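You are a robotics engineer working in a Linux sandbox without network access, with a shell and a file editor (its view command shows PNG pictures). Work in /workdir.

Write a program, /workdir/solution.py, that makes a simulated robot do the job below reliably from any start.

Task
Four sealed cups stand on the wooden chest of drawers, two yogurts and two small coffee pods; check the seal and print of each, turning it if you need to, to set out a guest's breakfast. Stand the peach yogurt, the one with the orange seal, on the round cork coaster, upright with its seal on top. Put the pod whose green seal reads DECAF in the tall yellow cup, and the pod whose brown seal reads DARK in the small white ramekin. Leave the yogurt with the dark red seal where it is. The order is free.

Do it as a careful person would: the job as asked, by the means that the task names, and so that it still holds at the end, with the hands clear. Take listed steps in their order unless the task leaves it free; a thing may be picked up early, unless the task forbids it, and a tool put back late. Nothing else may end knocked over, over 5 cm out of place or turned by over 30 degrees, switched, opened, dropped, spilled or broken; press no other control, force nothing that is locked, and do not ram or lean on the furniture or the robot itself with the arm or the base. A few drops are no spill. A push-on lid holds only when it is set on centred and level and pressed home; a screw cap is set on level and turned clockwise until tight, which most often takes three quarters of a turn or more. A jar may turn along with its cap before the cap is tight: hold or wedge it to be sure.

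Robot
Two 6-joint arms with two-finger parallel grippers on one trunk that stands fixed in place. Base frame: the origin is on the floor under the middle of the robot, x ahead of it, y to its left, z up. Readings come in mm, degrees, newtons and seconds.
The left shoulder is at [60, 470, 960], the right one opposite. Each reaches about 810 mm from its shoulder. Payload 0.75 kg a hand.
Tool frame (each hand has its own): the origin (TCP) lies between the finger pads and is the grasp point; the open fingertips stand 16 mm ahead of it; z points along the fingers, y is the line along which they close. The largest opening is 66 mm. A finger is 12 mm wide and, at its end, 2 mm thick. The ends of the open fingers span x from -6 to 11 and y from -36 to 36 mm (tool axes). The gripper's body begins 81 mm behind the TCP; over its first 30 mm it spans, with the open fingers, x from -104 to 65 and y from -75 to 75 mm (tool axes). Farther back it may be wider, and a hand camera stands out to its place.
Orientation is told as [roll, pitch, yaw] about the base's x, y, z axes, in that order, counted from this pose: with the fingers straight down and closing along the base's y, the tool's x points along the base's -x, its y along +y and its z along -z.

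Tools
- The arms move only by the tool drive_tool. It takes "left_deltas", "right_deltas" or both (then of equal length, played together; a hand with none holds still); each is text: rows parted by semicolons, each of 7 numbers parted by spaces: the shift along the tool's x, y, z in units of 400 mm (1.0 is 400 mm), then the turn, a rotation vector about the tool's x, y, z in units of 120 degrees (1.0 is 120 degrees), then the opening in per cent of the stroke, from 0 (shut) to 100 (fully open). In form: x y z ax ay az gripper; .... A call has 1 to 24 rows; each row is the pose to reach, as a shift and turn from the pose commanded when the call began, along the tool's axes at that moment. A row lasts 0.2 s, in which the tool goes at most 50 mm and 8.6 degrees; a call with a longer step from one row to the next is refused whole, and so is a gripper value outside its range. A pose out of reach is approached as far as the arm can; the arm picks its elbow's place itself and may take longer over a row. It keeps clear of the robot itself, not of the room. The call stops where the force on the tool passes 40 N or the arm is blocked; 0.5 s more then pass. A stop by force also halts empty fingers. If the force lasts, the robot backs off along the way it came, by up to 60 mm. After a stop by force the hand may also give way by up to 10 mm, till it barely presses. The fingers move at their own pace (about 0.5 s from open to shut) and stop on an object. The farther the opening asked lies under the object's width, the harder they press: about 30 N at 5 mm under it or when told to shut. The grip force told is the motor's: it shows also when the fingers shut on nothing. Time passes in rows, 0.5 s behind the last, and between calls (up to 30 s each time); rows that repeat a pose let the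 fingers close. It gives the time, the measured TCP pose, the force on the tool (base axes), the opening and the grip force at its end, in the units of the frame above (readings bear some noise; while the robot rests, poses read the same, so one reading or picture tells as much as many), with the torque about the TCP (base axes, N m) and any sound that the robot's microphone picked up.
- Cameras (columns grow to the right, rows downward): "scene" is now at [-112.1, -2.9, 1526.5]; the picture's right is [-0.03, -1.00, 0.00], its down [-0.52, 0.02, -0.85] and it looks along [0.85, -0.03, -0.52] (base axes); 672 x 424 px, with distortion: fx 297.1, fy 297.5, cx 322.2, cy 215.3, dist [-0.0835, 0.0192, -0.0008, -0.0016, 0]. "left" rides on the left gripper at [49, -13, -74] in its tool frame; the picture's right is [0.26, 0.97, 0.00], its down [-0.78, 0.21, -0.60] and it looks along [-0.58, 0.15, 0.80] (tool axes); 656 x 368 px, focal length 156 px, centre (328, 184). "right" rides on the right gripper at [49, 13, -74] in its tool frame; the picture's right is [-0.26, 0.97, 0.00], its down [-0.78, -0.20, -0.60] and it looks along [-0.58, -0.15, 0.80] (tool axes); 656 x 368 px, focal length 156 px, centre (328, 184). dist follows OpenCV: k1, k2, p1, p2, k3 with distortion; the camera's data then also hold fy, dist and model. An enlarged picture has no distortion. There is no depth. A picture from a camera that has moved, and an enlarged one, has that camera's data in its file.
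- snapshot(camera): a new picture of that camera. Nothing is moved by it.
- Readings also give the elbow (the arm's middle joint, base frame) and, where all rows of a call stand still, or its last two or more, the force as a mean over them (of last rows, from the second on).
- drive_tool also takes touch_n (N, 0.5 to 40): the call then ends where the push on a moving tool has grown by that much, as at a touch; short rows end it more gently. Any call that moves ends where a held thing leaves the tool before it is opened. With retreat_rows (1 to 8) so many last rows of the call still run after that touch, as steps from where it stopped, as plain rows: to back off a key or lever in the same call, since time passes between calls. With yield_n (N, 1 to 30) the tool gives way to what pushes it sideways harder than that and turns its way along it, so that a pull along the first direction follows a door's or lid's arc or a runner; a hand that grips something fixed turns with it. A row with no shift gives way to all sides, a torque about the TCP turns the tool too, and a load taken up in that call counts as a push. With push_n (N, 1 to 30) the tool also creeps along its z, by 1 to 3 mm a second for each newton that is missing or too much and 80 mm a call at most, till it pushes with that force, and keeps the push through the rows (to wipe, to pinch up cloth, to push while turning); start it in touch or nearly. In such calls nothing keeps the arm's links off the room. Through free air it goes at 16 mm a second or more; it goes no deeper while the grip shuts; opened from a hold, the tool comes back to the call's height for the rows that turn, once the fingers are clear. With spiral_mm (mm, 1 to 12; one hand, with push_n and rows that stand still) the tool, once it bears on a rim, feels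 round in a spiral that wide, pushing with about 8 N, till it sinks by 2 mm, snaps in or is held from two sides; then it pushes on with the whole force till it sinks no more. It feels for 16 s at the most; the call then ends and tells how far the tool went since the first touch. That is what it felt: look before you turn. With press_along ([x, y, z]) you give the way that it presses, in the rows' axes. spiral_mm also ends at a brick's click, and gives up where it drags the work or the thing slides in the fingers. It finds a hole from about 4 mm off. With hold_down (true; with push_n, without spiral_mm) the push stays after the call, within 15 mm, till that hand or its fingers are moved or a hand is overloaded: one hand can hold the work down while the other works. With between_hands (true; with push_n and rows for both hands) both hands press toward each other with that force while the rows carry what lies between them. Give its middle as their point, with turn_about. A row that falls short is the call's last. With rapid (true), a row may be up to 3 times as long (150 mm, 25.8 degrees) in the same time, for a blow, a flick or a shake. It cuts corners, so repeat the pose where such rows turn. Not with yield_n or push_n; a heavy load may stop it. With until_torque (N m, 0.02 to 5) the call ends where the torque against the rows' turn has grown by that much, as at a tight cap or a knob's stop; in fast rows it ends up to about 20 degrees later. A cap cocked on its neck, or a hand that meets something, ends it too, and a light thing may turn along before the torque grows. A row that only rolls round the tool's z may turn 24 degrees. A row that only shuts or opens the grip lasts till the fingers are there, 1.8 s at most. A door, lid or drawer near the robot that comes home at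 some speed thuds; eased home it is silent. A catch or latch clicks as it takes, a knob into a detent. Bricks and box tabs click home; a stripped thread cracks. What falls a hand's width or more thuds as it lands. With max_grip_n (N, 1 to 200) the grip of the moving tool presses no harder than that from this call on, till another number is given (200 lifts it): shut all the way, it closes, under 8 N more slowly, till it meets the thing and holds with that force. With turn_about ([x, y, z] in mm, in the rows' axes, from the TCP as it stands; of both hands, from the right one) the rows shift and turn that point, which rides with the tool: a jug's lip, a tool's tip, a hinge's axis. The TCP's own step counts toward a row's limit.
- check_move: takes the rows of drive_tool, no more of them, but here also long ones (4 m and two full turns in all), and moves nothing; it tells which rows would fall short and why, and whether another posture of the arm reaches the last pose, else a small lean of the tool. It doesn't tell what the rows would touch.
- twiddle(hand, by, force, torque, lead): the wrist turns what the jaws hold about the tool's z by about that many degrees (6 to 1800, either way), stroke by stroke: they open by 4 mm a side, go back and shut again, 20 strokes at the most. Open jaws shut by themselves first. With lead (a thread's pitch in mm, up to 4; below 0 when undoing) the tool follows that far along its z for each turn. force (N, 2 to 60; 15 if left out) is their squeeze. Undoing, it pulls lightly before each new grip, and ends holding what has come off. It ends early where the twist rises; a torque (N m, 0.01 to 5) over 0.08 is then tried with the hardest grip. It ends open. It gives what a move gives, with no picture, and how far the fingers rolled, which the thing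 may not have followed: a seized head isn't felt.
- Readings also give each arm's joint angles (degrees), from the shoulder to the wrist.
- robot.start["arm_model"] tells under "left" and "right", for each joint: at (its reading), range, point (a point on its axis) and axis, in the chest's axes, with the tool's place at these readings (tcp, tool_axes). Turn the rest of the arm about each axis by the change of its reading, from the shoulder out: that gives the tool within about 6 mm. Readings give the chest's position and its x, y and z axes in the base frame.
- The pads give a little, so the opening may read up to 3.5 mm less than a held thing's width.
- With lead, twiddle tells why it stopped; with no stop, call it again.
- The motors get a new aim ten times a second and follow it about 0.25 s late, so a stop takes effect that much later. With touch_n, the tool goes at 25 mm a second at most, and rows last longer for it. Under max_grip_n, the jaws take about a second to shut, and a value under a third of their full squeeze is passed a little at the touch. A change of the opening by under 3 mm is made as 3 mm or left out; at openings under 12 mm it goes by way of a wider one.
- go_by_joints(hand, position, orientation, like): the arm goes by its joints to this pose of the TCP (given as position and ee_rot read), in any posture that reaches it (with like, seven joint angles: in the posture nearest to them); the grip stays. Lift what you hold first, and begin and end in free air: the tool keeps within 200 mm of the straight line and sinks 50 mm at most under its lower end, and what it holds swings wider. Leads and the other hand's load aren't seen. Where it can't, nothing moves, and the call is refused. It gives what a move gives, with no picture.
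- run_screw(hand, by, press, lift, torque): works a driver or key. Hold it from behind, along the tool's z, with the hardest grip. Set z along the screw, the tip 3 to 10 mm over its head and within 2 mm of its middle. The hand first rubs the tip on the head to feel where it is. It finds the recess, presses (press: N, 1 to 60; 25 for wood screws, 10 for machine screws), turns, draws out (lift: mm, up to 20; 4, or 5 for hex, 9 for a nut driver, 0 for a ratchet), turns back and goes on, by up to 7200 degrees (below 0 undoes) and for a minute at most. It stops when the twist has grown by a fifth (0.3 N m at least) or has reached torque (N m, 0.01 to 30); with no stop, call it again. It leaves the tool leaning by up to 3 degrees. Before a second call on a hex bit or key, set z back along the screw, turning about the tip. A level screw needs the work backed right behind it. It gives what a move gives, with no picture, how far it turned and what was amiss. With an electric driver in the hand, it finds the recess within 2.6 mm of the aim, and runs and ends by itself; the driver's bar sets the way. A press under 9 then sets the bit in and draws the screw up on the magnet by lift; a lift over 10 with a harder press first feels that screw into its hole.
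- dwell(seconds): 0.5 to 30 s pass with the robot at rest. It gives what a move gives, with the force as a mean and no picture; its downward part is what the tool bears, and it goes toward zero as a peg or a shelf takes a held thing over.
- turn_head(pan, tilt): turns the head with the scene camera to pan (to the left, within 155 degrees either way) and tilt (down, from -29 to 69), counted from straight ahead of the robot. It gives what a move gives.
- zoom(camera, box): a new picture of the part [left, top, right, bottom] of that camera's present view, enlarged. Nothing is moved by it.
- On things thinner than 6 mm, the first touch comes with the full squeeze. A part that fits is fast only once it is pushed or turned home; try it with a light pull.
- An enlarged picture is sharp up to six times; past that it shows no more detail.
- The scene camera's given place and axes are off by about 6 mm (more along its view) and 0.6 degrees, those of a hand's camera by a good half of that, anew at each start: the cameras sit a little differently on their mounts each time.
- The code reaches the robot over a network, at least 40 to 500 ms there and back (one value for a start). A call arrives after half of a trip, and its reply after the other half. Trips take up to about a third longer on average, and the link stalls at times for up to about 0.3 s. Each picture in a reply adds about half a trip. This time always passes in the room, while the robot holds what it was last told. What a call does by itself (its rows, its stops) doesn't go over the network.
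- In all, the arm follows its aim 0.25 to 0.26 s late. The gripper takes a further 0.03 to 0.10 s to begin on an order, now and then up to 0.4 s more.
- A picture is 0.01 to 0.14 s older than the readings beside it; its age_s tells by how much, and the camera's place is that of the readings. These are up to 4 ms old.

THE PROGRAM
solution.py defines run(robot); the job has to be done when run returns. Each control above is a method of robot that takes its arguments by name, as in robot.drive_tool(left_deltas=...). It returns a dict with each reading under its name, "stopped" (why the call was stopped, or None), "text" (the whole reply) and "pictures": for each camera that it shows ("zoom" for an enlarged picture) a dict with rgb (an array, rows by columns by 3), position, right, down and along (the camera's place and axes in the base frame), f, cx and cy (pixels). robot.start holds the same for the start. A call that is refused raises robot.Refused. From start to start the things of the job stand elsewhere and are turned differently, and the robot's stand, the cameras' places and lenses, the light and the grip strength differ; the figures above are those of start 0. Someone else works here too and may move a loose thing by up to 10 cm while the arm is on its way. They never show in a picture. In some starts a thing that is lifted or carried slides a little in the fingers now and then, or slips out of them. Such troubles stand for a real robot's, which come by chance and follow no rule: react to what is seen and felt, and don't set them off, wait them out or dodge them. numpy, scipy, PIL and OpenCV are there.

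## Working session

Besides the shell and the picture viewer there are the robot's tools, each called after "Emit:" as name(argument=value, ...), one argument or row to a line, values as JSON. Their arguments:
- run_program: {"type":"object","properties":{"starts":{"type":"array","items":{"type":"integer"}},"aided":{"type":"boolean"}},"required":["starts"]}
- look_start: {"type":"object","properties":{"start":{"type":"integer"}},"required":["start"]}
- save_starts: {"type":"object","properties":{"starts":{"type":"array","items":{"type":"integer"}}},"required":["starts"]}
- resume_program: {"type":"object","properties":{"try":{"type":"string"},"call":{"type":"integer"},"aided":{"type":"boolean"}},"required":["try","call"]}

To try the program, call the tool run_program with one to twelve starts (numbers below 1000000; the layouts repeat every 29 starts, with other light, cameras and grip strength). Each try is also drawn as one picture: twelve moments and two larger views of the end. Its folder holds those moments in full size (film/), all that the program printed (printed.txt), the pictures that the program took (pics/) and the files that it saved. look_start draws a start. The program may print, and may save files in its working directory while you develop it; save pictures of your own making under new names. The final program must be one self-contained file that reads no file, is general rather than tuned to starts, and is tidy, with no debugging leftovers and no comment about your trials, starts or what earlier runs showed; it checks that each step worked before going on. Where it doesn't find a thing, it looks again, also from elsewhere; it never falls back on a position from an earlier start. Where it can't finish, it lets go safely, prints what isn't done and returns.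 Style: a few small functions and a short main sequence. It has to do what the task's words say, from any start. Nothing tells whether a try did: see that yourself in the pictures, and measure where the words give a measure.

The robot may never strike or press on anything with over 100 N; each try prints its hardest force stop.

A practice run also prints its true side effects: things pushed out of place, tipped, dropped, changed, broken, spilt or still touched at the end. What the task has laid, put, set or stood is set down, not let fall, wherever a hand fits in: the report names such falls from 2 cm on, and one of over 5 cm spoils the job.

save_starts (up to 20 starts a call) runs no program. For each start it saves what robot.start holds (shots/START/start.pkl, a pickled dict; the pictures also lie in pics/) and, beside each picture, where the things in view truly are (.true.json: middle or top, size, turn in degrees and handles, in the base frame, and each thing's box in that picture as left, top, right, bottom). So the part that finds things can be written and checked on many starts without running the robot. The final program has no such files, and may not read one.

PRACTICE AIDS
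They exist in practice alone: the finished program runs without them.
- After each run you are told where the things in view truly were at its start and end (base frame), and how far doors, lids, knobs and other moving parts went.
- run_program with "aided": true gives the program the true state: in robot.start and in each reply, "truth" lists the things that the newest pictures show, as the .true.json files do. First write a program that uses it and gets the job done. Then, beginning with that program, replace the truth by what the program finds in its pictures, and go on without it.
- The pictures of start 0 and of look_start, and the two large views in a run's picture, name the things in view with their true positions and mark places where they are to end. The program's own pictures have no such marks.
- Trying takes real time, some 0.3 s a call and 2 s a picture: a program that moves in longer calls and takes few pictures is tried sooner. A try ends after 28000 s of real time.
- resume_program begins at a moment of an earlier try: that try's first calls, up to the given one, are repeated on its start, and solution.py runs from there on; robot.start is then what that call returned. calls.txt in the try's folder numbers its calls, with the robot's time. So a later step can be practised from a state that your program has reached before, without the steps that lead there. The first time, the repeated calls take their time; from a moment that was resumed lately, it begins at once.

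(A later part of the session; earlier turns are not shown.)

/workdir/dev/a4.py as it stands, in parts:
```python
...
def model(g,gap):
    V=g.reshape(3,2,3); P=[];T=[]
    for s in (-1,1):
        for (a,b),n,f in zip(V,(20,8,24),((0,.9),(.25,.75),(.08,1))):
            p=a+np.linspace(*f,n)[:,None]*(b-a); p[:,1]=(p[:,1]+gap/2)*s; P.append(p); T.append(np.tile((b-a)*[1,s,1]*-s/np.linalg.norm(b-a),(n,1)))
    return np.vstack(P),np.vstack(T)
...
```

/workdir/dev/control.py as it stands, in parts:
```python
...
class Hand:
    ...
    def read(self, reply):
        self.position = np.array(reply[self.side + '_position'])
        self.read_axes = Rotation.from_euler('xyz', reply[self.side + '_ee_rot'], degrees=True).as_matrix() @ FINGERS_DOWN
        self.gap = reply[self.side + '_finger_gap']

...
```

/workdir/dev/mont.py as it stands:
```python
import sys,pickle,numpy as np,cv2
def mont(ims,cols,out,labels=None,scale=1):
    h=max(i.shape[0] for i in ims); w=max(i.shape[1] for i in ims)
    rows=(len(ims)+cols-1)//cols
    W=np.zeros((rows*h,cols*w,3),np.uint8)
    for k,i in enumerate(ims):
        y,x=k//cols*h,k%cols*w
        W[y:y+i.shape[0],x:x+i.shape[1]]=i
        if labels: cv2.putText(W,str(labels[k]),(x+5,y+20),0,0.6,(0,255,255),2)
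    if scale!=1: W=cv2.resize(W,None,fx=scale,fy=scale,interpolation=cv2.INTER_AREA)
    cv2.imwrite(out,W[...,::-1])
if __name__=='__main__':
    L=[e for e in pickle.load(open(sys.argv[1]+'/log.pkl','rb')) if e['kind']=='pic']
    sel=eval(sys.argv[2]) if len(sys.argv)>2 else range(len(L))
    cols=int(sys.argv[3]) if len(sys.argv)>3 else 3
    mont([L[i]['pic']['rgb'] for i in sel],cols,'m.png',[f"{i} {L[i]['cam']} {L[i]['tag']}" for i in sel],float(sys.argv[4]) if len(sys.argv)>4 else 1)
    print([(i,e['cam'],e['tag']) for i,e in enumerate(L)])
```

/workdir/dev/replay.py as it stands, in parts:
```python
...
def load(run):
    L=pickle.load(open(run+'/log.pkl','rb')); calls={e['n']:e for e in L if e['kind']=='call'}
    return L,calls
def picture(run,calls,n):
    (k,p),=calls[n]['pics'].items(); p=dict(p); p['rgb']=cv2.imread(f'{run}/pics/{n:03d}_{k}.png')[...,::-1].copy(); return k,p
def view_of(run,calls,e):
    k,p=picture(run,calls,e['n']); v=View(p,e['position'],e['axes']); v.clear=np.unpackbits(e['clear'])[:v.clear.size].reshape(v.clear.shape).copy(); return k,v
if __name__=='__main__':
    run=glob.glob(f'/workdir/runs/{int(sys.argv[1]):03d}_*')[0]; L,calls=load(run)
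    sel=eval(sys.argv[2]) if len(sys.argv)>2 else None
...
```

```bash
cd /workdir && python3 - <<'E'
s=open('dev/replay.py').read()
s=s.replace("""    (k,p),=calls[n]['pics'].items(); p=dict(p); p['rgb']=cv2.imread(f'{run}/pics/{n:03d}_{k}.png')[...,::-1].copy(); return k,p""",
"""    (k,p),=calls[n]['pics'].items(); p=dict(p)
    files=sorted([f for f in glob.glob(run+'/pics/*.png') if not os.path.basename(f).startswith('000')],key=lambda f:int(os.path.basename(f).split('_')[0]))
    order=[m for m,c in calls.items() if c['pics']]
    f=files[order.index(n)-len(order)]; assert f.endswith(k+'.png'),(f,k)
    p['rgb']=cv2.imread(f)[...,::-1].copy(); return k,p""")
open('dev/replay.py','w').write(s)
E
python3 dev/replay.py 6 && echo ok; cat runs/006_start0/calls.txt | cut -c1-150 | head -20; ls shots/0 shots/0/pics; python3 -c "
import json;print(json.dumps(json.load(open('shots/0/pics/000_scene.true.json')))[:2500])"
```

```text
ok
1 1.2 s turn_head
2 4.6 s drive_tool
3 7.4 s drive_tool
4 9.9 s drive_tool
5 10.0 s snapshot
6 10.2 s zoom
7 13.2 s zoom
8 16.1 s zoom
9 20.4 s drive_tool
10 21.8 s drive_tool
11 21.9 s snapshot
12 23.7 s drive_tool
13 24.7 s drive_tool
14 24.8 s snapshot
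15 26.6 s drive_tool
16 27.6 s drive_tool
17 28.6 s drive_tool
18 29.6 s drive_tool
19 29.7 s snapshot
20 32.7 s drive_tool
shots/0:
pics
start.pkl

shots/0/pics:
000_left.json
000_left.png
000_left.true.json
000_right.json
000_right.png
000_right.true.json
000_scene.json
000_scene.png
000_scene.true.json
{"time_s": 0.0, "things": [{"name": "peach yogurt cup", "centre": [360.0, 30.0, 1033.0], "size": [78.0, 78.0, 66.0], "yaw": 90.0, "tilt": 0, "foot_top_z": [1000.0, 1065.0], "box": [280, 271, 316, 313]}, {"name": "cork coaster", "centre": [373.0, 130.0, 1004.0], "size": [96.0, 96.0, 6.0], "yaw": 90.0, "tilt": 1, "foot_top_z": [1000.0, 1007.0], "box": [235, 283, 277, 317]}, {"name": "decaf coffee pod", "centre": [351.0, 253.0, 1021.0], "size": [45.0, 45.0, 42.0], "yaw": 157.0, "tilt": 0, "foot_top_z": [1000.0, 1042.0], "box": [185, 286, 209, 314]}, {"name": "yellow child cup", "centre": [484.0, 24.0, 1043.0], "size": [68.0, 68.0, 85.0], "yaw": -51.0, "tilt": 1, "foot_top_z": [1000.0, 1087.0], "box": [289, 233, 317, 273]}, {"name": "dark coffee pod", "centre": [346.0, -187.0, 1021.0], "size": [45.0, 45.0, 42.0], "yaw": 165.0, "tilt": 0, "foot_top_z": [1000.0, 1042.0], "box": [386, 284, 408, 311]}, {"name": "ramekin", "centre": [370.0, -70.0, 1021.0], "size": [84.0, 84.0, 41.0], "yaw": 90.0, "tilt": 1, "foot_top_z": [1000.0, 1042.0], "box": [325, 274, 363, 311]}, {"name": "orange napkin", "centre": [528.0, 179.0, 1001.0], "corners": [[389.0, 321.0, 1001.0], [386.0, 50.0, 1001.0], [659.0, 42.0, 1001.0], [662.0, 313.0, 1001.0]], "top_z": 1002.0, "own_corners": [[389.0, 321.0, 1001.0], [386.0, 50.0, 1001.0], [659.0, 42.0, 1001.0], [662.0, 313.0, 1001.0]], "lies_open": 1.0, "box": [178, 228, 299, 297]}, {"name": "pantry right door", "centre": [305.0, 716.0, 1044.0], "handles":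 [[272.0, 899.0, 1050.0]], "moves": "turns", "axis": [0.0, 0.0, 1.0], "pivot": [296.0, 504.0, 112.0], "now": 0.0, "shut_open": [0.0, 100.0], "box": [-37, 120, 155, 438]}, {"name": "cherry yogurt cup", "centre": [500.0, -150.0, 1033.0], "size": [78.0, 78.0, 66.0], "yaw": 90.0, "tilt": 0, "foot_top_z": [1000.0, 1066.0], "box": [356, 234, 385, 268]}, {"name": "blue napkin", "centre": [528.0, -161.0, 1000.0], "corners": [[389.0, -19.0, 1001.0], [386.0, -290.0, 1001.0], [659.0, -298.0, 1002.0], [662.0, -27.0, 1002.0]], "top_z": 1002.0, "own_corners": [[389.0, -19.0, 1001.0], [386.0, -290.0, 1001.0], [659.0, -298.0, 1002.0], [662.0, -27.0, 1002.0]], "lies_open": 1.0, "box": [321, 226, 434, 293]}]}
```

View /workdir/runs/006_start0/film.png

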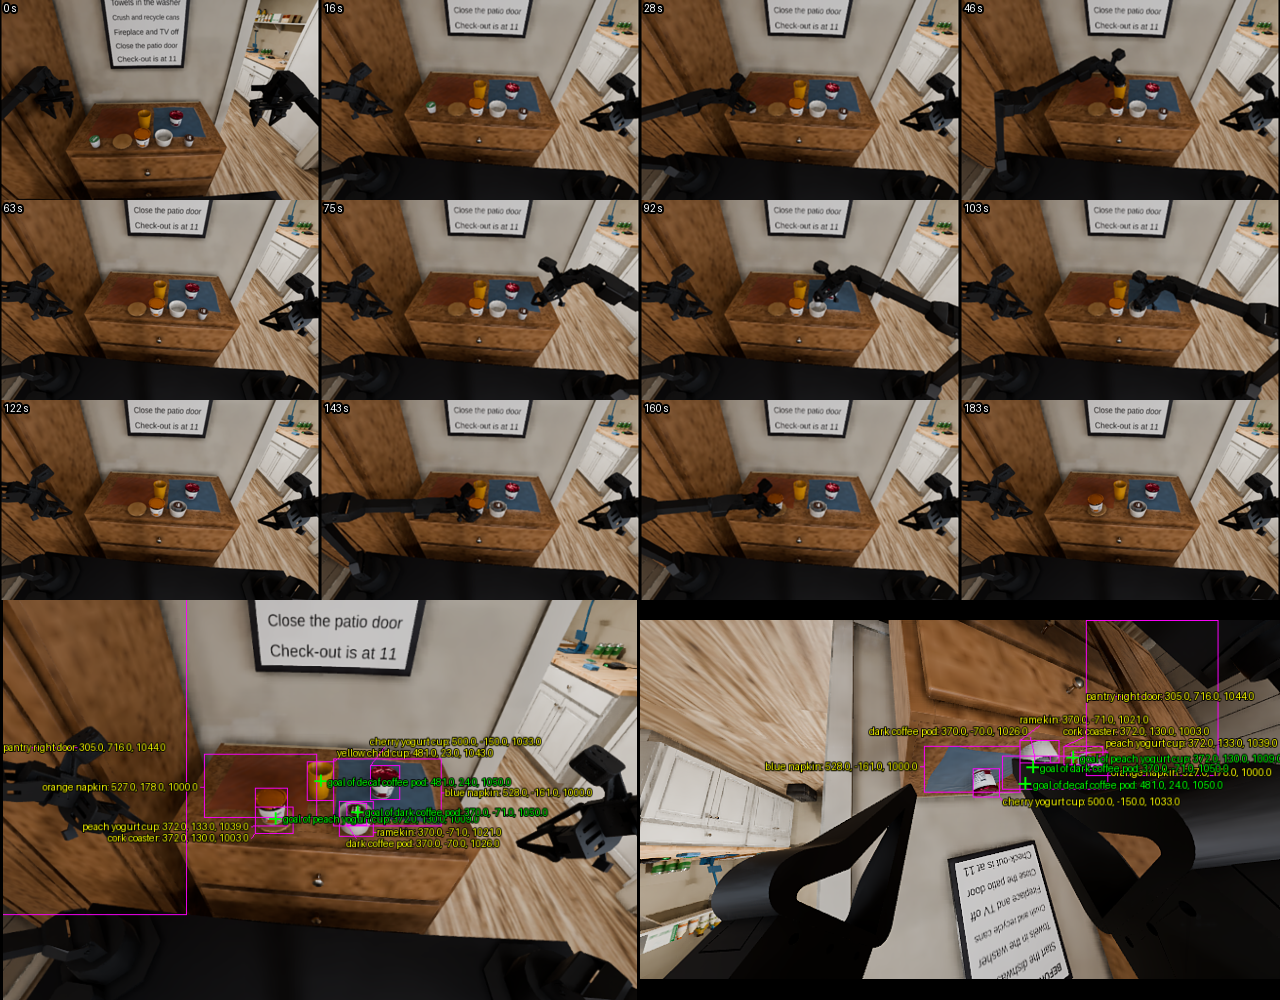

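View /workdir/m.png

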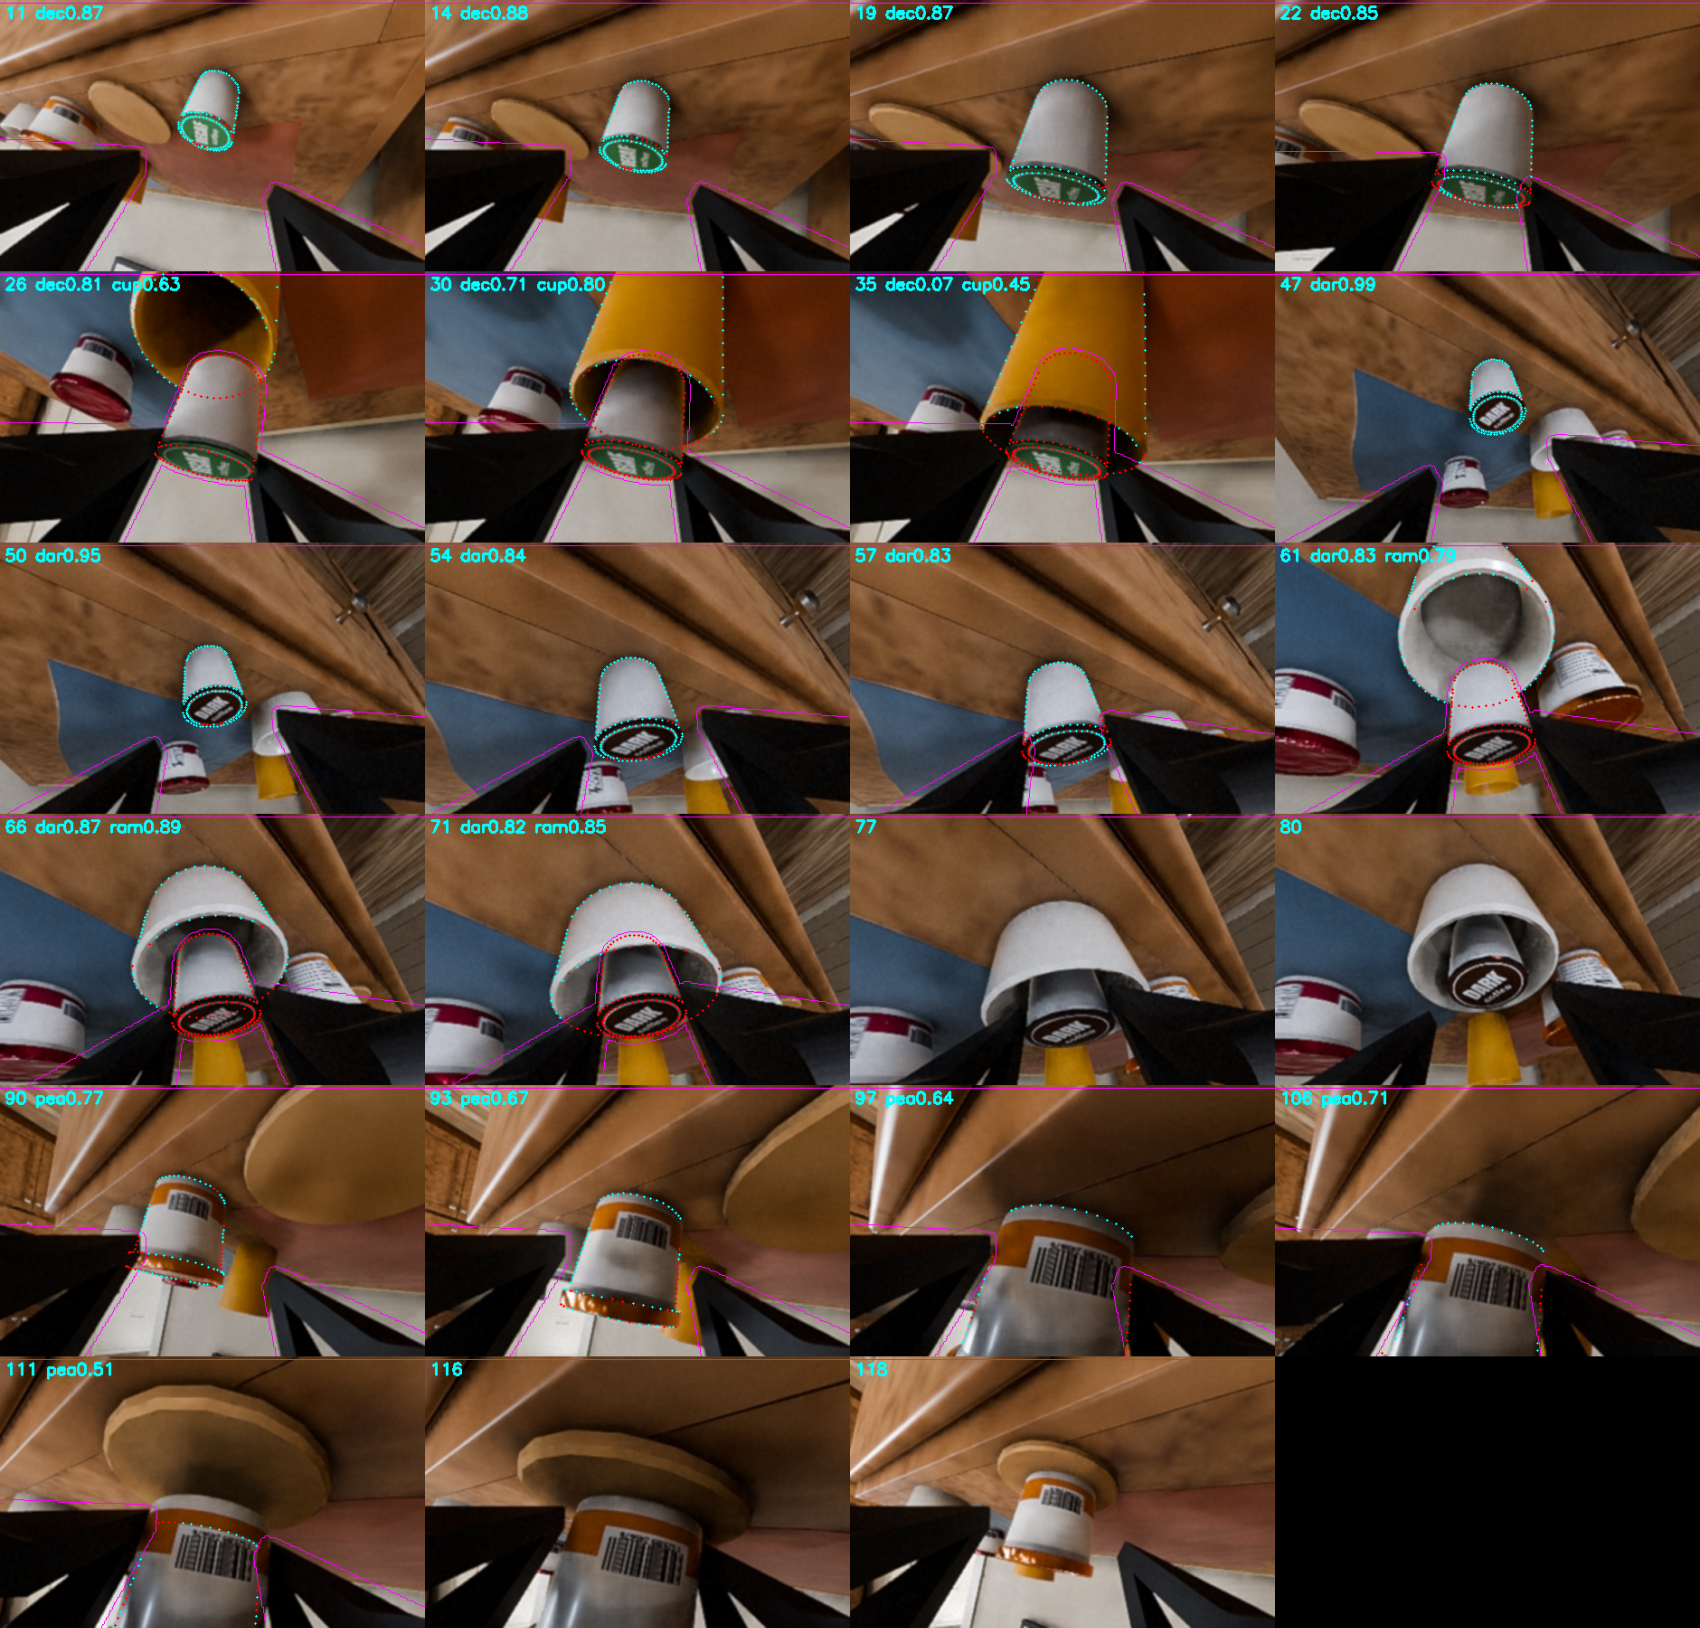

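```bash
cd /workdir && cat > dev/motion.py <<'E'
import sys,pickle,glob,numpy as np
from scipy.spatial.transform import Rotation as Rot
np.set_printoptions(suppress=True,precision=1,linewidth=200)
run=glob.glob(f'/workdir/runs/{int(sys.argv[1]):03d}_*')[0]
L=pickle.load(open(run+'/log.pkl','rb')); st=int(run.split('start')[1])
S=pickle.load(open(f'/workdir/shots/{st}/start.pkl','rb')) if not L or L[0]['kind']!='start' else L[0]['r']
R0=np.diag([-1.,1,-1]); rot=lambda e:Rot.from_euler('xyz',e,degrees=True).as_matrix()@R0
aim={h:(np.array(S[h+'_position']),rot(S[h+'_ee_rot'])) for h in('left','right')}
last={h:np.array(S[h+'_position']) for h in aim}
lo,hi=(int(sys.argv[2]),int(sys.argv[3])) if len(sys.argv)>2 else (0,1e9)
for e in L:
    if e['kind']!='call' or e['name']!='drive_tool': continue
    for h in aim:
        t=e['kw'].get(h+'_deltas')
        if not t: continue
        rows=np.array([[float(v) for v in r.split()] for r in t.split(';')]); p,R=aim[h]
        q=p+R@rows[-1,:3]*400; Q=R@Rot.from_rotvec(rows[-1,3:6]*120,degrees=True).as_matrix(); r=e['r']
        pos=np.array(r[h+'_position'])
        if lo<=e['n']<=hi: print(e['n'],h[0],len(rows),'cmd',q-p,'moved',pos-last[h],'lag',q-pos,'dR',Rot.from_matrix(Q@rot(r[h+'_ee_rot']).T).as_rotvec(degrees=True),'F',np.array(r[h+'_force']),'gap',r[h+'_finger_gap'],'z',pos[2],r['stopped'] or '')
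        aim[h]=(q,Q); last[h]=pos
E
python3 dev/motion.py 6 | cut -c1-170
```

```text
2 l 14 cmd [-171.3  -26.1    3.3] moved [-172.2  -25.8    4.2] lag [ 0.9 -0.3 -0.9] dR [-0.2  0.5 -0.1] F [ 5.3 -0.1 11. ] gap 66.0 z 1160.9 
3 r 11 cmd [-60.4  -0.    1.3] moved [-60.1  -0.4   1.5] lag [-0.3  0.4 -0.2] dR [ 0.  -0.2  0. ] F [ 5.8 -3.2 11.8] gap 66.0 z 1160.2 
4 r 9 cmd [-24.4 108.9  -0. ] moved [-28.9 107.    0.3] lag [ 4.2  2.3 -0.5] dR [ 0.1  0.7 -0. ] F [-3.3 -6.3 -6. ] gap 66.0 z 1160.5 
9 l 6 cmd [ 91.7 -65.7 -24.4] moved [ 91.4 -63.6 -24.7] lag [ 1.2 -2.4 -0.6] dR [-0.1  0.3 -0.2] F [-3.3  4.2 -1.4] gap 66.0 z 1136.2 
10 l 4 cmd [  0.  -0. -28.] moved [  1.8  -2.4 -27.2] lag [-0.6  0.  -1.4] dR [-0.1  0.2 -0.2] F [ 6.3 -2.1  7.7] gap 66.0 z 1109.0 
12 l 4 cmd [ 14.1 -22.  -24.4] moved [ 12.8 -20.8 -20.3] lag [ 0.7 -1.2 -5.5] dR [ 0.4  0.7 -0.2] F [-1.1  1.4  4.5] gap 66.0 z 1088.7 
13 l 2 cmd [ 0.6 -1.  -6. ] moved [ 0.4 -1.3 -6.4] lag [ 0.9 -0.9 -5.1] dR [0.3 0.8 0.1] F [0.4 0.2 7.1] gap 66.0 z 1082.3 
15 l 5 cmd [ 25.8 -19.  -24.1] moved [ 25.  -19.4 -27.1] lag [ 1.6 -0.5 -2. ] dR [0.  0.1 0.2] F [-3.7  2.   2.1] gap 66.0 z 1055.2 
16 l 2 cmd [ 1.3 -0.4 -3.2] moved [ 2.8 -0.6 -1.2] lag [ 0.2 -0.2 -4.1] dR [0.1 0.4 0.1] F [1.  0.5 7.8] gap 66.0 z 1054.0 
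17 l 2 cmd [-0.9  0.1 -2.3] moved [ 0.3  0.5 -1.3] lag [-1.1 -0.6 -5.1] dR [0.  0.6 0. ] F [ 1.4 -0.4  8.8] gap 66.0 z 1052.7 
18 l 2 cmd [-1.2 -0.3 -1.2] moved [-1.4 -0.6 -2.5] lag [-0.9 -0.3 -3.8] dR [-0.   0.5 -0.2] F [ 3.7 -1.9  7. ] gap 66.0 z 1050.2 
20 l 4 cmd [0. 0. 0.] moved [-0.5 -0.1 -1.7] lag [-0.4 -0.2 -2.1] dR [ 0.   0.6 -0.1] F [ 4.1 -2.8  4.2] gap 43.4 z 1048.5 
21 l 4 cmd [ 0.4  0.2 17.1] moved [-0.3  1.   7.2] lag [ 0.3 -1.   7.8] dR [-0.7 -0.2 -0.3] F [ -0.4   2.2 -10.3] gap 43.4 z 1055.7 
23 l 8 cmd [-0.3  1.  77.7] moved [-0.5 -0.7 76.3] lag [0.5 0.7 9.2] dR [-0.8 -0.4 -0.2] F [-0.2  0.3 -9.7] gap 43.4 z 1132.0 
24 l 19 cmd [ 141.9 -224.     5.1] moved [ 142.4 -221.    12.2] lag [ 0.  -2.3  2.1] dR [-0.6  0.1 -0.1] F [-15.1  15.8 -10.7] gap 42.6 z 1144.2 
25 l 2 cmd [ 0.  -1.8  0.1] moved [ 0.4 -2.2  0.1] lag [-0.4 -1.9  2. ] dR [-0.5  0.1 -0.1] F [-17.3  20.4 -14.4] gap 42.6 z 1144.3 
27 l 8 cmd [ -7.7  -9.  -30.6] moved [ -5.9 -12.  -37.9] lag [-2.1  1.1  9.4] dR [-1.  -0.3 -0.1] F [ 13.3 -14.1  10.4] gap 42.6 z 1106.4 
28 l 2 cmd [-1.7  0.9  5.9] moved [-1.6  0.5 -1.2] lag [-2.2  1.5 16.4] dR [-1.4 -0.8 -0.1] F [-2.2  3.1 -5.9] gap 42.9 z 1105.2 
29 l 3 cmd [-0.4  0.5  6.8] moved [-0.7  0.7  8.4] lag [-1.9  1.3 14.9] dR [-1.3 -0.7 -0.2] F [ -8.5  10.8 -11.1] gap 42.9 z 1113.6 
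31 l 7 cmd [  1.5  -0.3 -27.9] moved [  1.7  -1.8 -19.6] lag [-2.1  2.8  6.6] dR [-0.5 -0.1 -0. ] F [ 14.8 -18.1  11.8] gap 42.9 z 1094.0 
32 l 2 cmd [-1.7  2.3  3.7] moved [-0.7  1.   0.1] lag [-3.1  4.1 10.2] dR [-0.6 -0.1 -0. ] F [ 15.5 -18.    9.1] gap 42.9 z 1094.1 
33 l 2 cmd [-1.1  1.5  3.6] moved [-1.1  1.2  0.1] lag [-3.2  4.4 13.7] dR [-0.9 -0.4 -0.1] F [ 14.7 -17.5   6.1] gap 42.9 z 1094.2 
34 l 2 cmd [-0.3  0.5  3.5] moved [-1.4  1.7  0.2] lag [-2.   3.2 17. ] dR [-1.4 -0.7 -0.1] F [ 0.  -0.4 -4.6] gap 42.9 z 1094.4 
36 l 4 cmd [0. 0. 0.] moved [-1.1  1.3  8.4] lag [-0.9  1.9  8.6] dR [-0.9 -0.2 -0.2] F [-1.2  2.2 -2.4] gap 65.8 z 1102.8 
37 l 3 cmd [ 0.9 -1.9 38.6] moved [-1.3  1.7 45. ] lag [ 1.3 -1.7  2.2] dR [-0.5  0.2 -0.4] F [-15.9  21.  -15.5] gap 65.8 z 1147.8 
38 l 19 cmd [-262.9  338.3   10. ] moved [-263.2  335.2   14.1] lag [ 1.6  1.4 -1.9] dR [ 0.1  0.6 -0. ] F [ 2.4 -4.9  8.2] gap 65.8 z 1161.9 
39 r 4 cmd [0. 0. 0.] moved [ 1.5  1.2 -0.1] lag [ 2.7  1.1 -0.4] dR [ 0.3  0.6 -0. ] F [-1.6 -1.3 -0.1] gap 66.0 z 1160.4 
40 r 2 cmd [0. 0. 0.] moved [0. 0. 0.] lag [ 2.7  1.1 -0.4] dR [ 0.3  0.6 -0. ] F [-0.7 -0.7 -1.6] gap 66.0 z 1160.4 
45 r 9 cmd [104.  142.9 -13.1] moved [105.2 141.8 -15.4] lag [1.6 2.2 1.9] dR [0.5 0.1 0.2] F [ -7.9  -9.2 -10.1] gap 66.0 z 1145.0 
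46 r 4 cmd [  0.   0. -28.] moved [  1.7   2.7 -26.8] lag [-0.1 -0.5  0.7] dR [0.4 0.  0.1] F [3.5 4.1 8. ] gap 66.0 z 1118.2 
48 r 4 cmd [  2.2  10.3 -25.9] moved [  1.4   8.6 -21.7] lag [ 0.6  1.2 -3.5] dR [0.1 0.7 0.1] F [-0.7  0.9  7. ] gap 66.0 z 1096.5 
49 r 2 cmd [ 0.5  0.9 -4.4] moved [ 1.   0.9 -5.4] lag [ 0.2  1.2 -2.5] dR [0.1 0.7 0.1] F [ 0.2 -0.8  6. ] gap 66.0 z 1091.1 
51 r 5 cmd [ 18.1  15.7 -33.7] moved [ 17.   17.  -32.9] lag [ 1.3 -0.1 -3.4] dR [0.2 0.6 0.1] F [ 0.6 -0.5  6.8] gap 66.0 z 1058.2 
52 r 2 cmd [ 1.  -0.1 -4.3] moved [ 1.   0.3 -3.8] lag [ 1.3 -0.5 -3.9] dR [0.1 0.7 0. ] F [-0.5  1.5  7.7] gap 66.0 z 1054.4 
53 r 2 cmd [ 0.2 -0.3 -1.3] moved [ 0.2 -0.7 -1.9] lag [ 1.3 -0.1 -3.2] dR [0.2 0.5 0. ] F [-0.6  2.7  8.1] gap 66.0 z 1052.5 
55 r 4 cmd [0. 0. 0.] moved [-0.2 -0.7 -2.8] lag [ 1.5  0.6 -0.4] dR [ 0.3  0.3 -0. ] F [-2.4  0.4  4.4] gap 43.9 z 1049.7 
56 r 4 cmd [-1.5 -0.6 15.4] moved [-1.2 -1.2  5.7] lag [1.2 1.2 9.3] dR [ 1.  -0.4 -0. ] F [-3.6 -4.6 -8.6] gap 43.9 z 1055.4 
58 r 4 cmd [-1.2 -1.2 32. ] moved [ 0.1  0.4 26.8] lag [-0.1 -0.4 14.5] dR [ 1.6 -1.   0.1] F [  0.5   0.3 -10.1] gap 43.9 z 1082.2 
59 r 10 cmd [ 34.7 123.6   5.9] moved [ 33.6 121.6  16.6] lag [1.  1.6 3.8] dR [0.8 0.2 0.1] F [-10.8 -15.1  -9.4] gap 43.9 z 1098.8 
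60 r 2 cmd [0.8 1.3 1.4] moved [0.9 1.4 1.5] lag [0.9 1.5 3.7] dR [0.8 0.2 0.1] F [-10.9 -14.9  -9.2] gap 43.9 z 1100.3 
62 r 7 cmd [ -6.9  -6.8 -27.8] moved [ -4.1  -2.8 -34.9] lag [-1.9 -2.5 10.8] dR [ 1.5 -0.5  0.1] F [10.  10.8  6.3] gap 43.9 z 1065.4 
63 r 3 cmd [-1.5 -2.   7.1] moved [-1.2 -1.7 -1.1] lag [-2.2 -2.7 19. ] dR [ 2.  -0.9  0.1] F [ 1.7  3.2 -6.1] gap 43.9 z 1064.3 
64 r 3 cmd [-0.5 -0.6  7.9] moved [-0.9 -1.1  4.9] lag [-1.8 -2.2 22. ] dR [ 2.4 -1.2  0. ] F [ 1.1 -0.1 -8.9] gap 43.9 z 1069.2 
65 r 2 cmd [0.2 0.3 4. ] moved [0.  0.1 3.8] lag [-1.6 -2.  22.3] dR [ 2.4 -1.2  0. ] F [ 1.  -0.1 -9.6] gap 43.9 z 1073.0 
67 r 8 cmd [  2.7   4.1 -33.2] moved [  2.4   3.1 -17. ] lag [-1.3 -1.1  6.1] dR [ 1.1 -0.4  0.1] F [7.7 9.4 8.4] gap 43.9 z 1056.0 
68 r 2 cmd [-1.1 -0.9  3.3] moved [-0.4 -0.5 -0.3] lag [-2.  -1.4  9.6] dR [ 1.1 -0.4  0.1] F [ 3.4  2.7 -0.9] gap 43.9 z 1055.7 
69 r 2 cmd [-0.7 -0.5  3.5] moved [-0.5 -0.7  0.1] lag [-2.2 -1.2 13. ] dR [ 1.4 -0.6  0.1] F [ 2.2  2.8 -3.9] gap 43.9 z 1055.8 
70 r 2 cmd [-0.3  0.1  3.4] moved [-1.7 -1.   0.2] lag [-0.8 -0.1 16.3] dR [ 1.8 -0.9  0. ] F [-2.  -5.5 -8.4] gap 43.9 z 1056.0 
72 r 5 cmd [  0.6  -1.5 -16.5] moved [ 2.   1.6 -1.5] lag [-2.2 -3.2  1.3] dR [0.7 0.4 0. ] F [ 8.1 11.3 11.9] gap 43.9 z 1054.5 
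73 r 2 cmd [-1.8 -2.6 -0.6] moved [-1.4 -1.6 -0.7] lag [-2.6 -4.2  1.4] dR [ 0.4  0.5 -0. ] F [10.8 16.1 11.9] gap 43.9 z 1053.8 
74 r 2 cmd [-0.7 -1.3 -0. ] moved [-1.8 -2.6 -5.6] lag [-1.5 -2.9  7. ] dR [ 0.9 -0.2  0. ] F [6.9 8.2 5. ] gap 42.4 z 1048.2 
75 r 2 cmd [0.8 0.8 4.5] moved [-1.3 -1.5  0.1] lag [ 0.6 -0.6 11.3] dR [ 1.4 -0.6 -0.1] F [-5.  -4.5 -6.3] gap 42.4 z 1048.3 
76 r 4 cmd [0. 0. 0.] moved [ 1.  -0.5  1.2] lag [-0.4 -0.1 10.1] dR [ 1.6 -0.3 -0.1] F [-1.5 -4.  -5.9] gap 47.8 z 1049.5 
78 r 6 cmd [ 0.4  0.1 29.9] moved [-0.3  1.2 27.1] lag [ 0.3 -1.2 12.9] dR [ 1.6 -0.7 -0.2] F [-4.9 -6.1 -9. ] gap 49.4 z 1076.6 
79 r 4 cmd [0. 0. 0.] moved [-0.1  0.1  0.8] lag [ 0.4 -1.3 12.1] dR [ 1.6 -0.6 -0.2] F [-2.5 -5.  -6.9] gap 66.0 z 1077.4 
81 r 4 cmd [-0.4  1.3 60.5] moved [-0.4  0.9 69.1] lag [ 0.4 -0.9  3.5] dR [ 0.7  0.2 -0.2] F [-11.  -13.6 -12.6] gap 66.0 z 1146.5 
82 r 15 cmd [-149.7 -283.1   10. ] moved [-148.3 -281.7   13.9] lag [-1.  -2.3 -0.4] dR [ 0.4  0.3 -0.1] F [4.8 5.7 8.1] gap 66.0 z 1160.4 
87 l 14 cmd [ 108.8 -268.7  -60.9] moved [ 109.2 -263.3  -65.1] lag [ 1.2 -4.   2.3] dR [-1.   0.1 -0.1] F [-6.6 11.6 -5.3] gap 65.8 z 1096.8 
88 l 4 cmd [  0.   0. -28.] moved [  1.   -2.3 -20.7] lag [ 0.2 -1.7 -5. ] dR [0.  0.6 0. ] F [ 1.3 -1.8  8.2] gap 65.8 z 1076.1 
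89 l 2 cmd [ 0.2 -1.4 -5.6] moved [ 1.4 -1.  -5.2] lag [-1.  -2.1 -5.4] dR [-0.   0.7 -0.2] F [ 2.2 -1.   7.3] gap 65.8 z 1070.9 
91 l 5 cmd [  5.1 -35.2 -14.8] moved [  2.9 -32.5 -23.2] lag [ 1.2 -4.8  3.1] dR [-1.1  0.5 -0.1] F [-5.7 12.4 -1.9] gap 65.8 z 1047.7 
92 l 2 cmd [ 1.  -3.8  0.9] moved [ 1.3 -4.3  1.1] lag [ 0.9 -4.4  2.8] dR [-0.9  0.6  0. ] F [-5.2 14.  -3.6] gap 65.8 z 1048.8 
94 l 5 cmd [ 21.6 -26.7 -26.6] moved [ 19.6 -28.2 -26.5] lag [ 2.9 -2.9  2.8] dR [-0.8  0.2  0.3] F [-6.9 12.6 -1.2] gap 65.8 z 1022.3 
95 l 2 cmd [ 2.3 -2.3  0.6] moved [ 1.6 -2.4  0.1] lag [ 3.6 -2.8  3.3] dR [-0.7  0.2  0.2] F [-7.4 12.8 -2.8] gap 65.8 z 1022.4 
96 l 2 cmd [ 1.  -0.4  0.5] moved [ 1.9 -1.   0.3] lag [ 2.7 -2.2  3.5] dR [-0.6  0.2  0.3] F [-8.3 13.2 -3. ] gap 65.8 z 1022.7 
98 l 2 cmd [-2.6  4.9 -1.6] moved [ 0.8  1.4 -1.3] lag [-0.7  1.3  3.2] dR [-0.6  0.4 -0.1] F [ 5.5 -8.7  4.7] gap 65.8 z 1021.4 
99 l 2 cmd [-0.5  1.   1. ] moved [-0.2  0.9 -1.2] lag [-1.   1.4  5.4] dR [-0.7  0.3 -0.1] F [ 4.6 -9.9  0.5] gap 65.8 z 1020.2 
100 l 2 cmd [-0.4  0.3  2. ] moved [-0.2  0.6 -0.7] lag [-1.2  1.1  8.1] dR [-0.9  0.2 -0.1] F [ 5.1 -9.7 -0.7] gap 65.8 z 1019.5 
101 l 2 cmd [-0.2 -0.2  2.5] moved [-0.4  1.1 -1.2] lag [-1.  -0.2 11.8] dR [-1.3  0.1 -0.2] F [ 2.5 -3.5 -3. ] gap 65.8 z 1018.3 
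102 l 4 cmd [0. 0. 0.] moved [-1.2  0.3 -0.6] lag [ 0.2 -0.5 12.4] dR [-1.7 -0.1  0.2] F [-0.2  1.3  1. ] gap 56.4 z 1017.7 
103 l 4 cmd [-0.2  0.5  7.6] moved [-0.5  0.8  0.4] lag [ 0.5 -0.8 19.6] dR [-2.2 -0.9 -0.1] F [-0.5  2.2 -3.9] gap 56.4 z 1018.1 
104 l 4 cmd [ 0.4 -0.6 14.1] moved [ 0.5 -0.9 10.2] lag [ 0.4 -0.5 23.5] dR [-2.6 -1.1 -0. ] F [  0.1   0.7 -11.5] gap 56.4 z 1028.3 
105 l 2 cmd [-0.   0.1  5.9] moved [ 0.5 -0.4  5. ] lag [-0.1 -0.1 24.4] dR [-2.7 -1.1 -0.1] F [  0.7   1.4 -11.7] gap 56.4 z 1033.3 
107 l 13 cmd [ 12.4 101.4 -20. ] moved [13.5 99.9 -6.5] lag [-1.2  1.4 10.9] dR [-1.6 -0.4  0.1] F [  8.5 -13.4  -0.3] gap 56.4 z 1026.8 
108 l 3 cmd [-1.   1.1  7.1] moved [-2.4  2.   2.7] lag [ 0.3  0.5 15.3] dR [-1.8 -0.7  0.3] F [ 2.5 -2.  -9.4] gap 56.4 z 1029.5 
109 l 2 cmd [ 1.  -0.5  5. ] moved [-0.1  0.6  2. ] lag [ 1.3 -0.6 18.3] dR [-2.  -0.9  0.1] F [ -0.5   1.1 -12.2] gap 56.4 z 1031.5 
110 l 2 cmd [ 1.  -1.   3.4] moved [ 0.8 -1.1  4.3] lag [ 1.6 -0.4 17.3] dR [-1.9 -0.8  0.3] F [ -0.6   1.2 -11.6] gap 56.4 z 1035.8 
112 l 10 cmd [ -1.1   0.3 -26.9] moved [ 1.4  1.1 -6.7] lag [-0.9 -1.2 -2.9] dR [-0.1  0.7 -0.3] F [ 1.1 -2.9  5. ] gap 56.4 z 1029.1 
113 l 2 cmd [-0.7 -1.  -3.9] moved [-0.5 -0.3 -3. ] lag [-1.1 -1.9 -3.8] dR [-0.1  0.7 -0.3] F [ 2.4 -2.7  4.8] gap 56.4 z 1026.1 
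114 l 2 cmd [-0.3 -0.7 -1.5] moved [ 0.2 -0.3 -0.9] lag [-1.6 -2.3 -4.4] dR [-0.1  0.9 -0.3] F [ 1.5 -1.3  7.1] gap 56.4 z 1025.2 
115 l 4 cmd [0. 0. 0.] moved [-1.1 -1.2 -0.8] lag [-0.5 -1.1 -3.6] dR [0.1 0.6 0.1] F [-0.5 -0.9  5.6] gap 66.0 z 1024.4 
117 l 12 cmd [-44.6  48.6  49.5] moved [-42.5  46.4  42.5] lag [-2.6  1.1  3.4] dR [-0.5  0.2  0. ] F [  8.8 -10.4   1.2] gap 66.0 z 1066.9 
119 l 5 cmd [ 2.6 -1.1 79.7] moved [-0.3 -0.9 72. ] lag [ 0.3  0.9 11.1] dR [-1.3 -0.5  0. ] F [ 1.6  1.1 -9.8] gap 66.0 z 1138.9 
120 l 10 cmd [-105.9  185.5   10. ] moved [-107.4  185.1   21.3] lag [ 1.8  1.3 -0.2] dR [0.1 0.5 0.3] F [ 1.9 -3.9  5.1] gap 66.0 z 1160.2 
```

```bash
cd /workdir && python3 -c "
import pickle,json
S=pickle.load(open('shots/0/start.pkl','rb'));print(S.keys());print(json.dumps(S['arm_model'])[:2500])" && cat > dev/joint.py <<'E'
import sys,pickle,glob,numpy as np
from scipy.spatial.transform import Rotation as Rot
np.set_printoptions(suppress=True,precision=2,linewidth=200)
R0=np.diag([-1.,1,-1]); rot=lambda e:Rot.from_euler('xyz',e,degrees=True).as_matrix()@R0
def chain(model,q):
    T=np.eye(3); t=np.zeros(3); pts=[];ax=[]
    for j,a in zip(model['joints'],q):
        p=T@j['point']+t; w=T@j['axis']; pts.append(p); ax.append(w)
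        Q=Rot.from_rotvec(w*np.radians(a-j['at'])).as_matrix(); T=Q@T; t=Q@(t-p)+p
    tcp=T@model['tcp']+t
    return tcp,np.array([[*np.cross(w,tcp-p),*w] for p,w in zip(pts,ax)]).T
def data(no):
    run=glob.glob(f'/workdir/runs/{no:03d}_*')[0]
    L=pickle.load(open(run+'/log.pkl','rb')); st=int(run.split('start')[1])
    S=pickle.load(open(f'/workdir/shots/{st}/start.pkl','rb')) if L[0]['kind']!='start' else L[0]['r']
    aim={h:(np.array(S[h+'_position']),rot(S[h+'_ee_rot'])) for h in('left','right')}
    last={h:np.array(S[h+'_joint angles']) for h in aim}; out=[]
    for e in L:
        if e['kind']!='call' or e['name']!='drive_tool': continue
        for h in aim:
            t=e['kw'].get(h+'_deltas')
            if not t: continue
            rows=np.array([[float(v) for v in r.split()] for r in t.split(';')]); p,R=aim[h]
            q=p+R@rows[-1,:3]*400; Q=R@Rot.from_rotvec(rows[-1,3:6]*120,degrees=True).as_matrix(); r=e['r']
            pos=np.array(r[h+'_position']); a=np.array(r[h+'_joint angles'])
            tcp,J=chain(S['arm_model'][h],a); k=[0,1,3,4,5,6]
            lag=np.degrees(np.linalg.solve(J[:,k],[*(q-pos),*Rot.from_matrix(Q@rot(r[h+'_ee_rot']).T).as_rotvec()]))
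            tau=J[:,k].T@[*np.array(r[h+'_force'])/1000,*r[h+'_moment']]
            out.append(dict(n=e['n'],h=h,a=a[k],da=(a-last[h])[k],lag=lag,tau=tau,tcp=tcp,pos=pos,rows=len(rows),J=J[:,k],gap=r[h+'_finger_gap']))
            aim[h]=(q,Q) if not r['stopped'] else (pos,rot(r[h+'_ee_rot'])); last[h]=a
    return out
if __name__=='__main__':
    for d in data(int(sys.argv[1])):
        if d['h']=='left': print(d['n'],'a',d['a'][[1,2,4]].round(),'da',d['da'].round(1),'lag',d['lag'],'tau',d['tau'][[0,1,2,4]].round(1))
E
python3 dev/joint.py 6 | cut -c1-170
```

```text
dict_keys(['stopped', 'text', 'time', 'left_position', 'left_ee_rot', 'left_force', 'left_moment', 'left_finger_gap', 'left_gripper_force', 'left_joint angles', 'left_elbow', 'right_position', 'right_ee_rot', 'right_force', 'right_moment', 'right_finger_gap', 'right_gripper_force', 'right_joint angles', 'right_elbow', 'chest position', 'chest axes', 'head pan, tilt', 'pictures', 'arm_model'])
{"left": {"at": [14.19, -0.76, 0.0, 72.17, 0.03, 109.36, 14.14], "range": [[-175.0, 175.0], [-104.0, 70.0], [0.0, 0.0], [2.0, 178.0], [-175.0, 175.0], [-105.0, 126.0], [-175.0, 175.0]], "point": [[60.0, 470.0, -48.0], [60.0, 470.0, 0.0], [60.0, 470.0, 0.0], [113.9, 456.4, 300.8], [297.7, 409.9, 364.5], [389.5, 386.7, 396.4], [388.2, 387.0, 291.7]], "axis": [[0.0, 0.0, -1.0], [0.2451, 0.9695, 0.0], [0.0, 0.0, 0.0], [0.2451, 0.9695, 0.0], [-0.9189, 0.2323, -0.3189], [0.2453, 0.9695, -0.0005], [0.013, -0.0027, 0.9999]], "slides": [false, false, false, false, false, false, false], "tcp": [387.0, 387.2, 196.7], "tool_axes": [[-0.9999, 0.0001, 0.0122], [0.0002, 1.0, 0.0027], [-0.0122, 0.0027, -0.9999]]}, "right": {"at": [-0.02, -19.31, 0.0, 90.75, 0.1, 108.87, -0.07], "range": [[-175.0, 175.0], [-104.0, 70.0], [0.0, 0.0],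 [2.0, 178.0], [-175.0, 175.0], [-105.0, 126.0], [-175.0, 175.0]], "point": [[60.0, -470.0, -48.1], [60.0, -470.0, 0.0], [60.0, -470.0, 0.0], [17.0, -470.0, 302.8], [206.6, -470.0, 366.5], [301.4, -470.1, 398.3], [300.8, -469.9, 293.6]], "axis": [[0.0, 0.0, 1.0], [0.0003, 1.0, 0.0], [0.0, 0.0, 0.0], [0.0003, 1.0, 0.0], [0.948, -0.0003, 0.3184], [-0.0002, 1.0, 0.0016], [-0.0054, 0.0016, -1.0]], "slides": [false, false, false, false, false, false, false], "tcp": [300.4, -469.8, 198.6], "tool_axes": [[-1.0, -0.0007, 0.0046], [-0.0007, 1.0, 0.0016], [-0.0046, 0.0016, -1.0]]}}Traceback (most recent call last):
  File "/workdir/dev/joint.py", line 33, in <module>
    for d in data(int(sys.argv[1])):
             ~~~~^^^^^^^^^^^^^^^^^^
  File "/workdir/dev/joint.py", line 26, in data
    tcp,J=chain(S['arm_model'][h],a); k=[0,1,3,4,5,6]
          ~~~~~^^^^^^^^^^^^^^^^^^^^^
  File "/workdir/dev/joint.py", line 7, in chain
    for j,a in zip(model['joints'],q):
                   ~~~~~^^^^^^^^^^
KeyError: 'joints'
```

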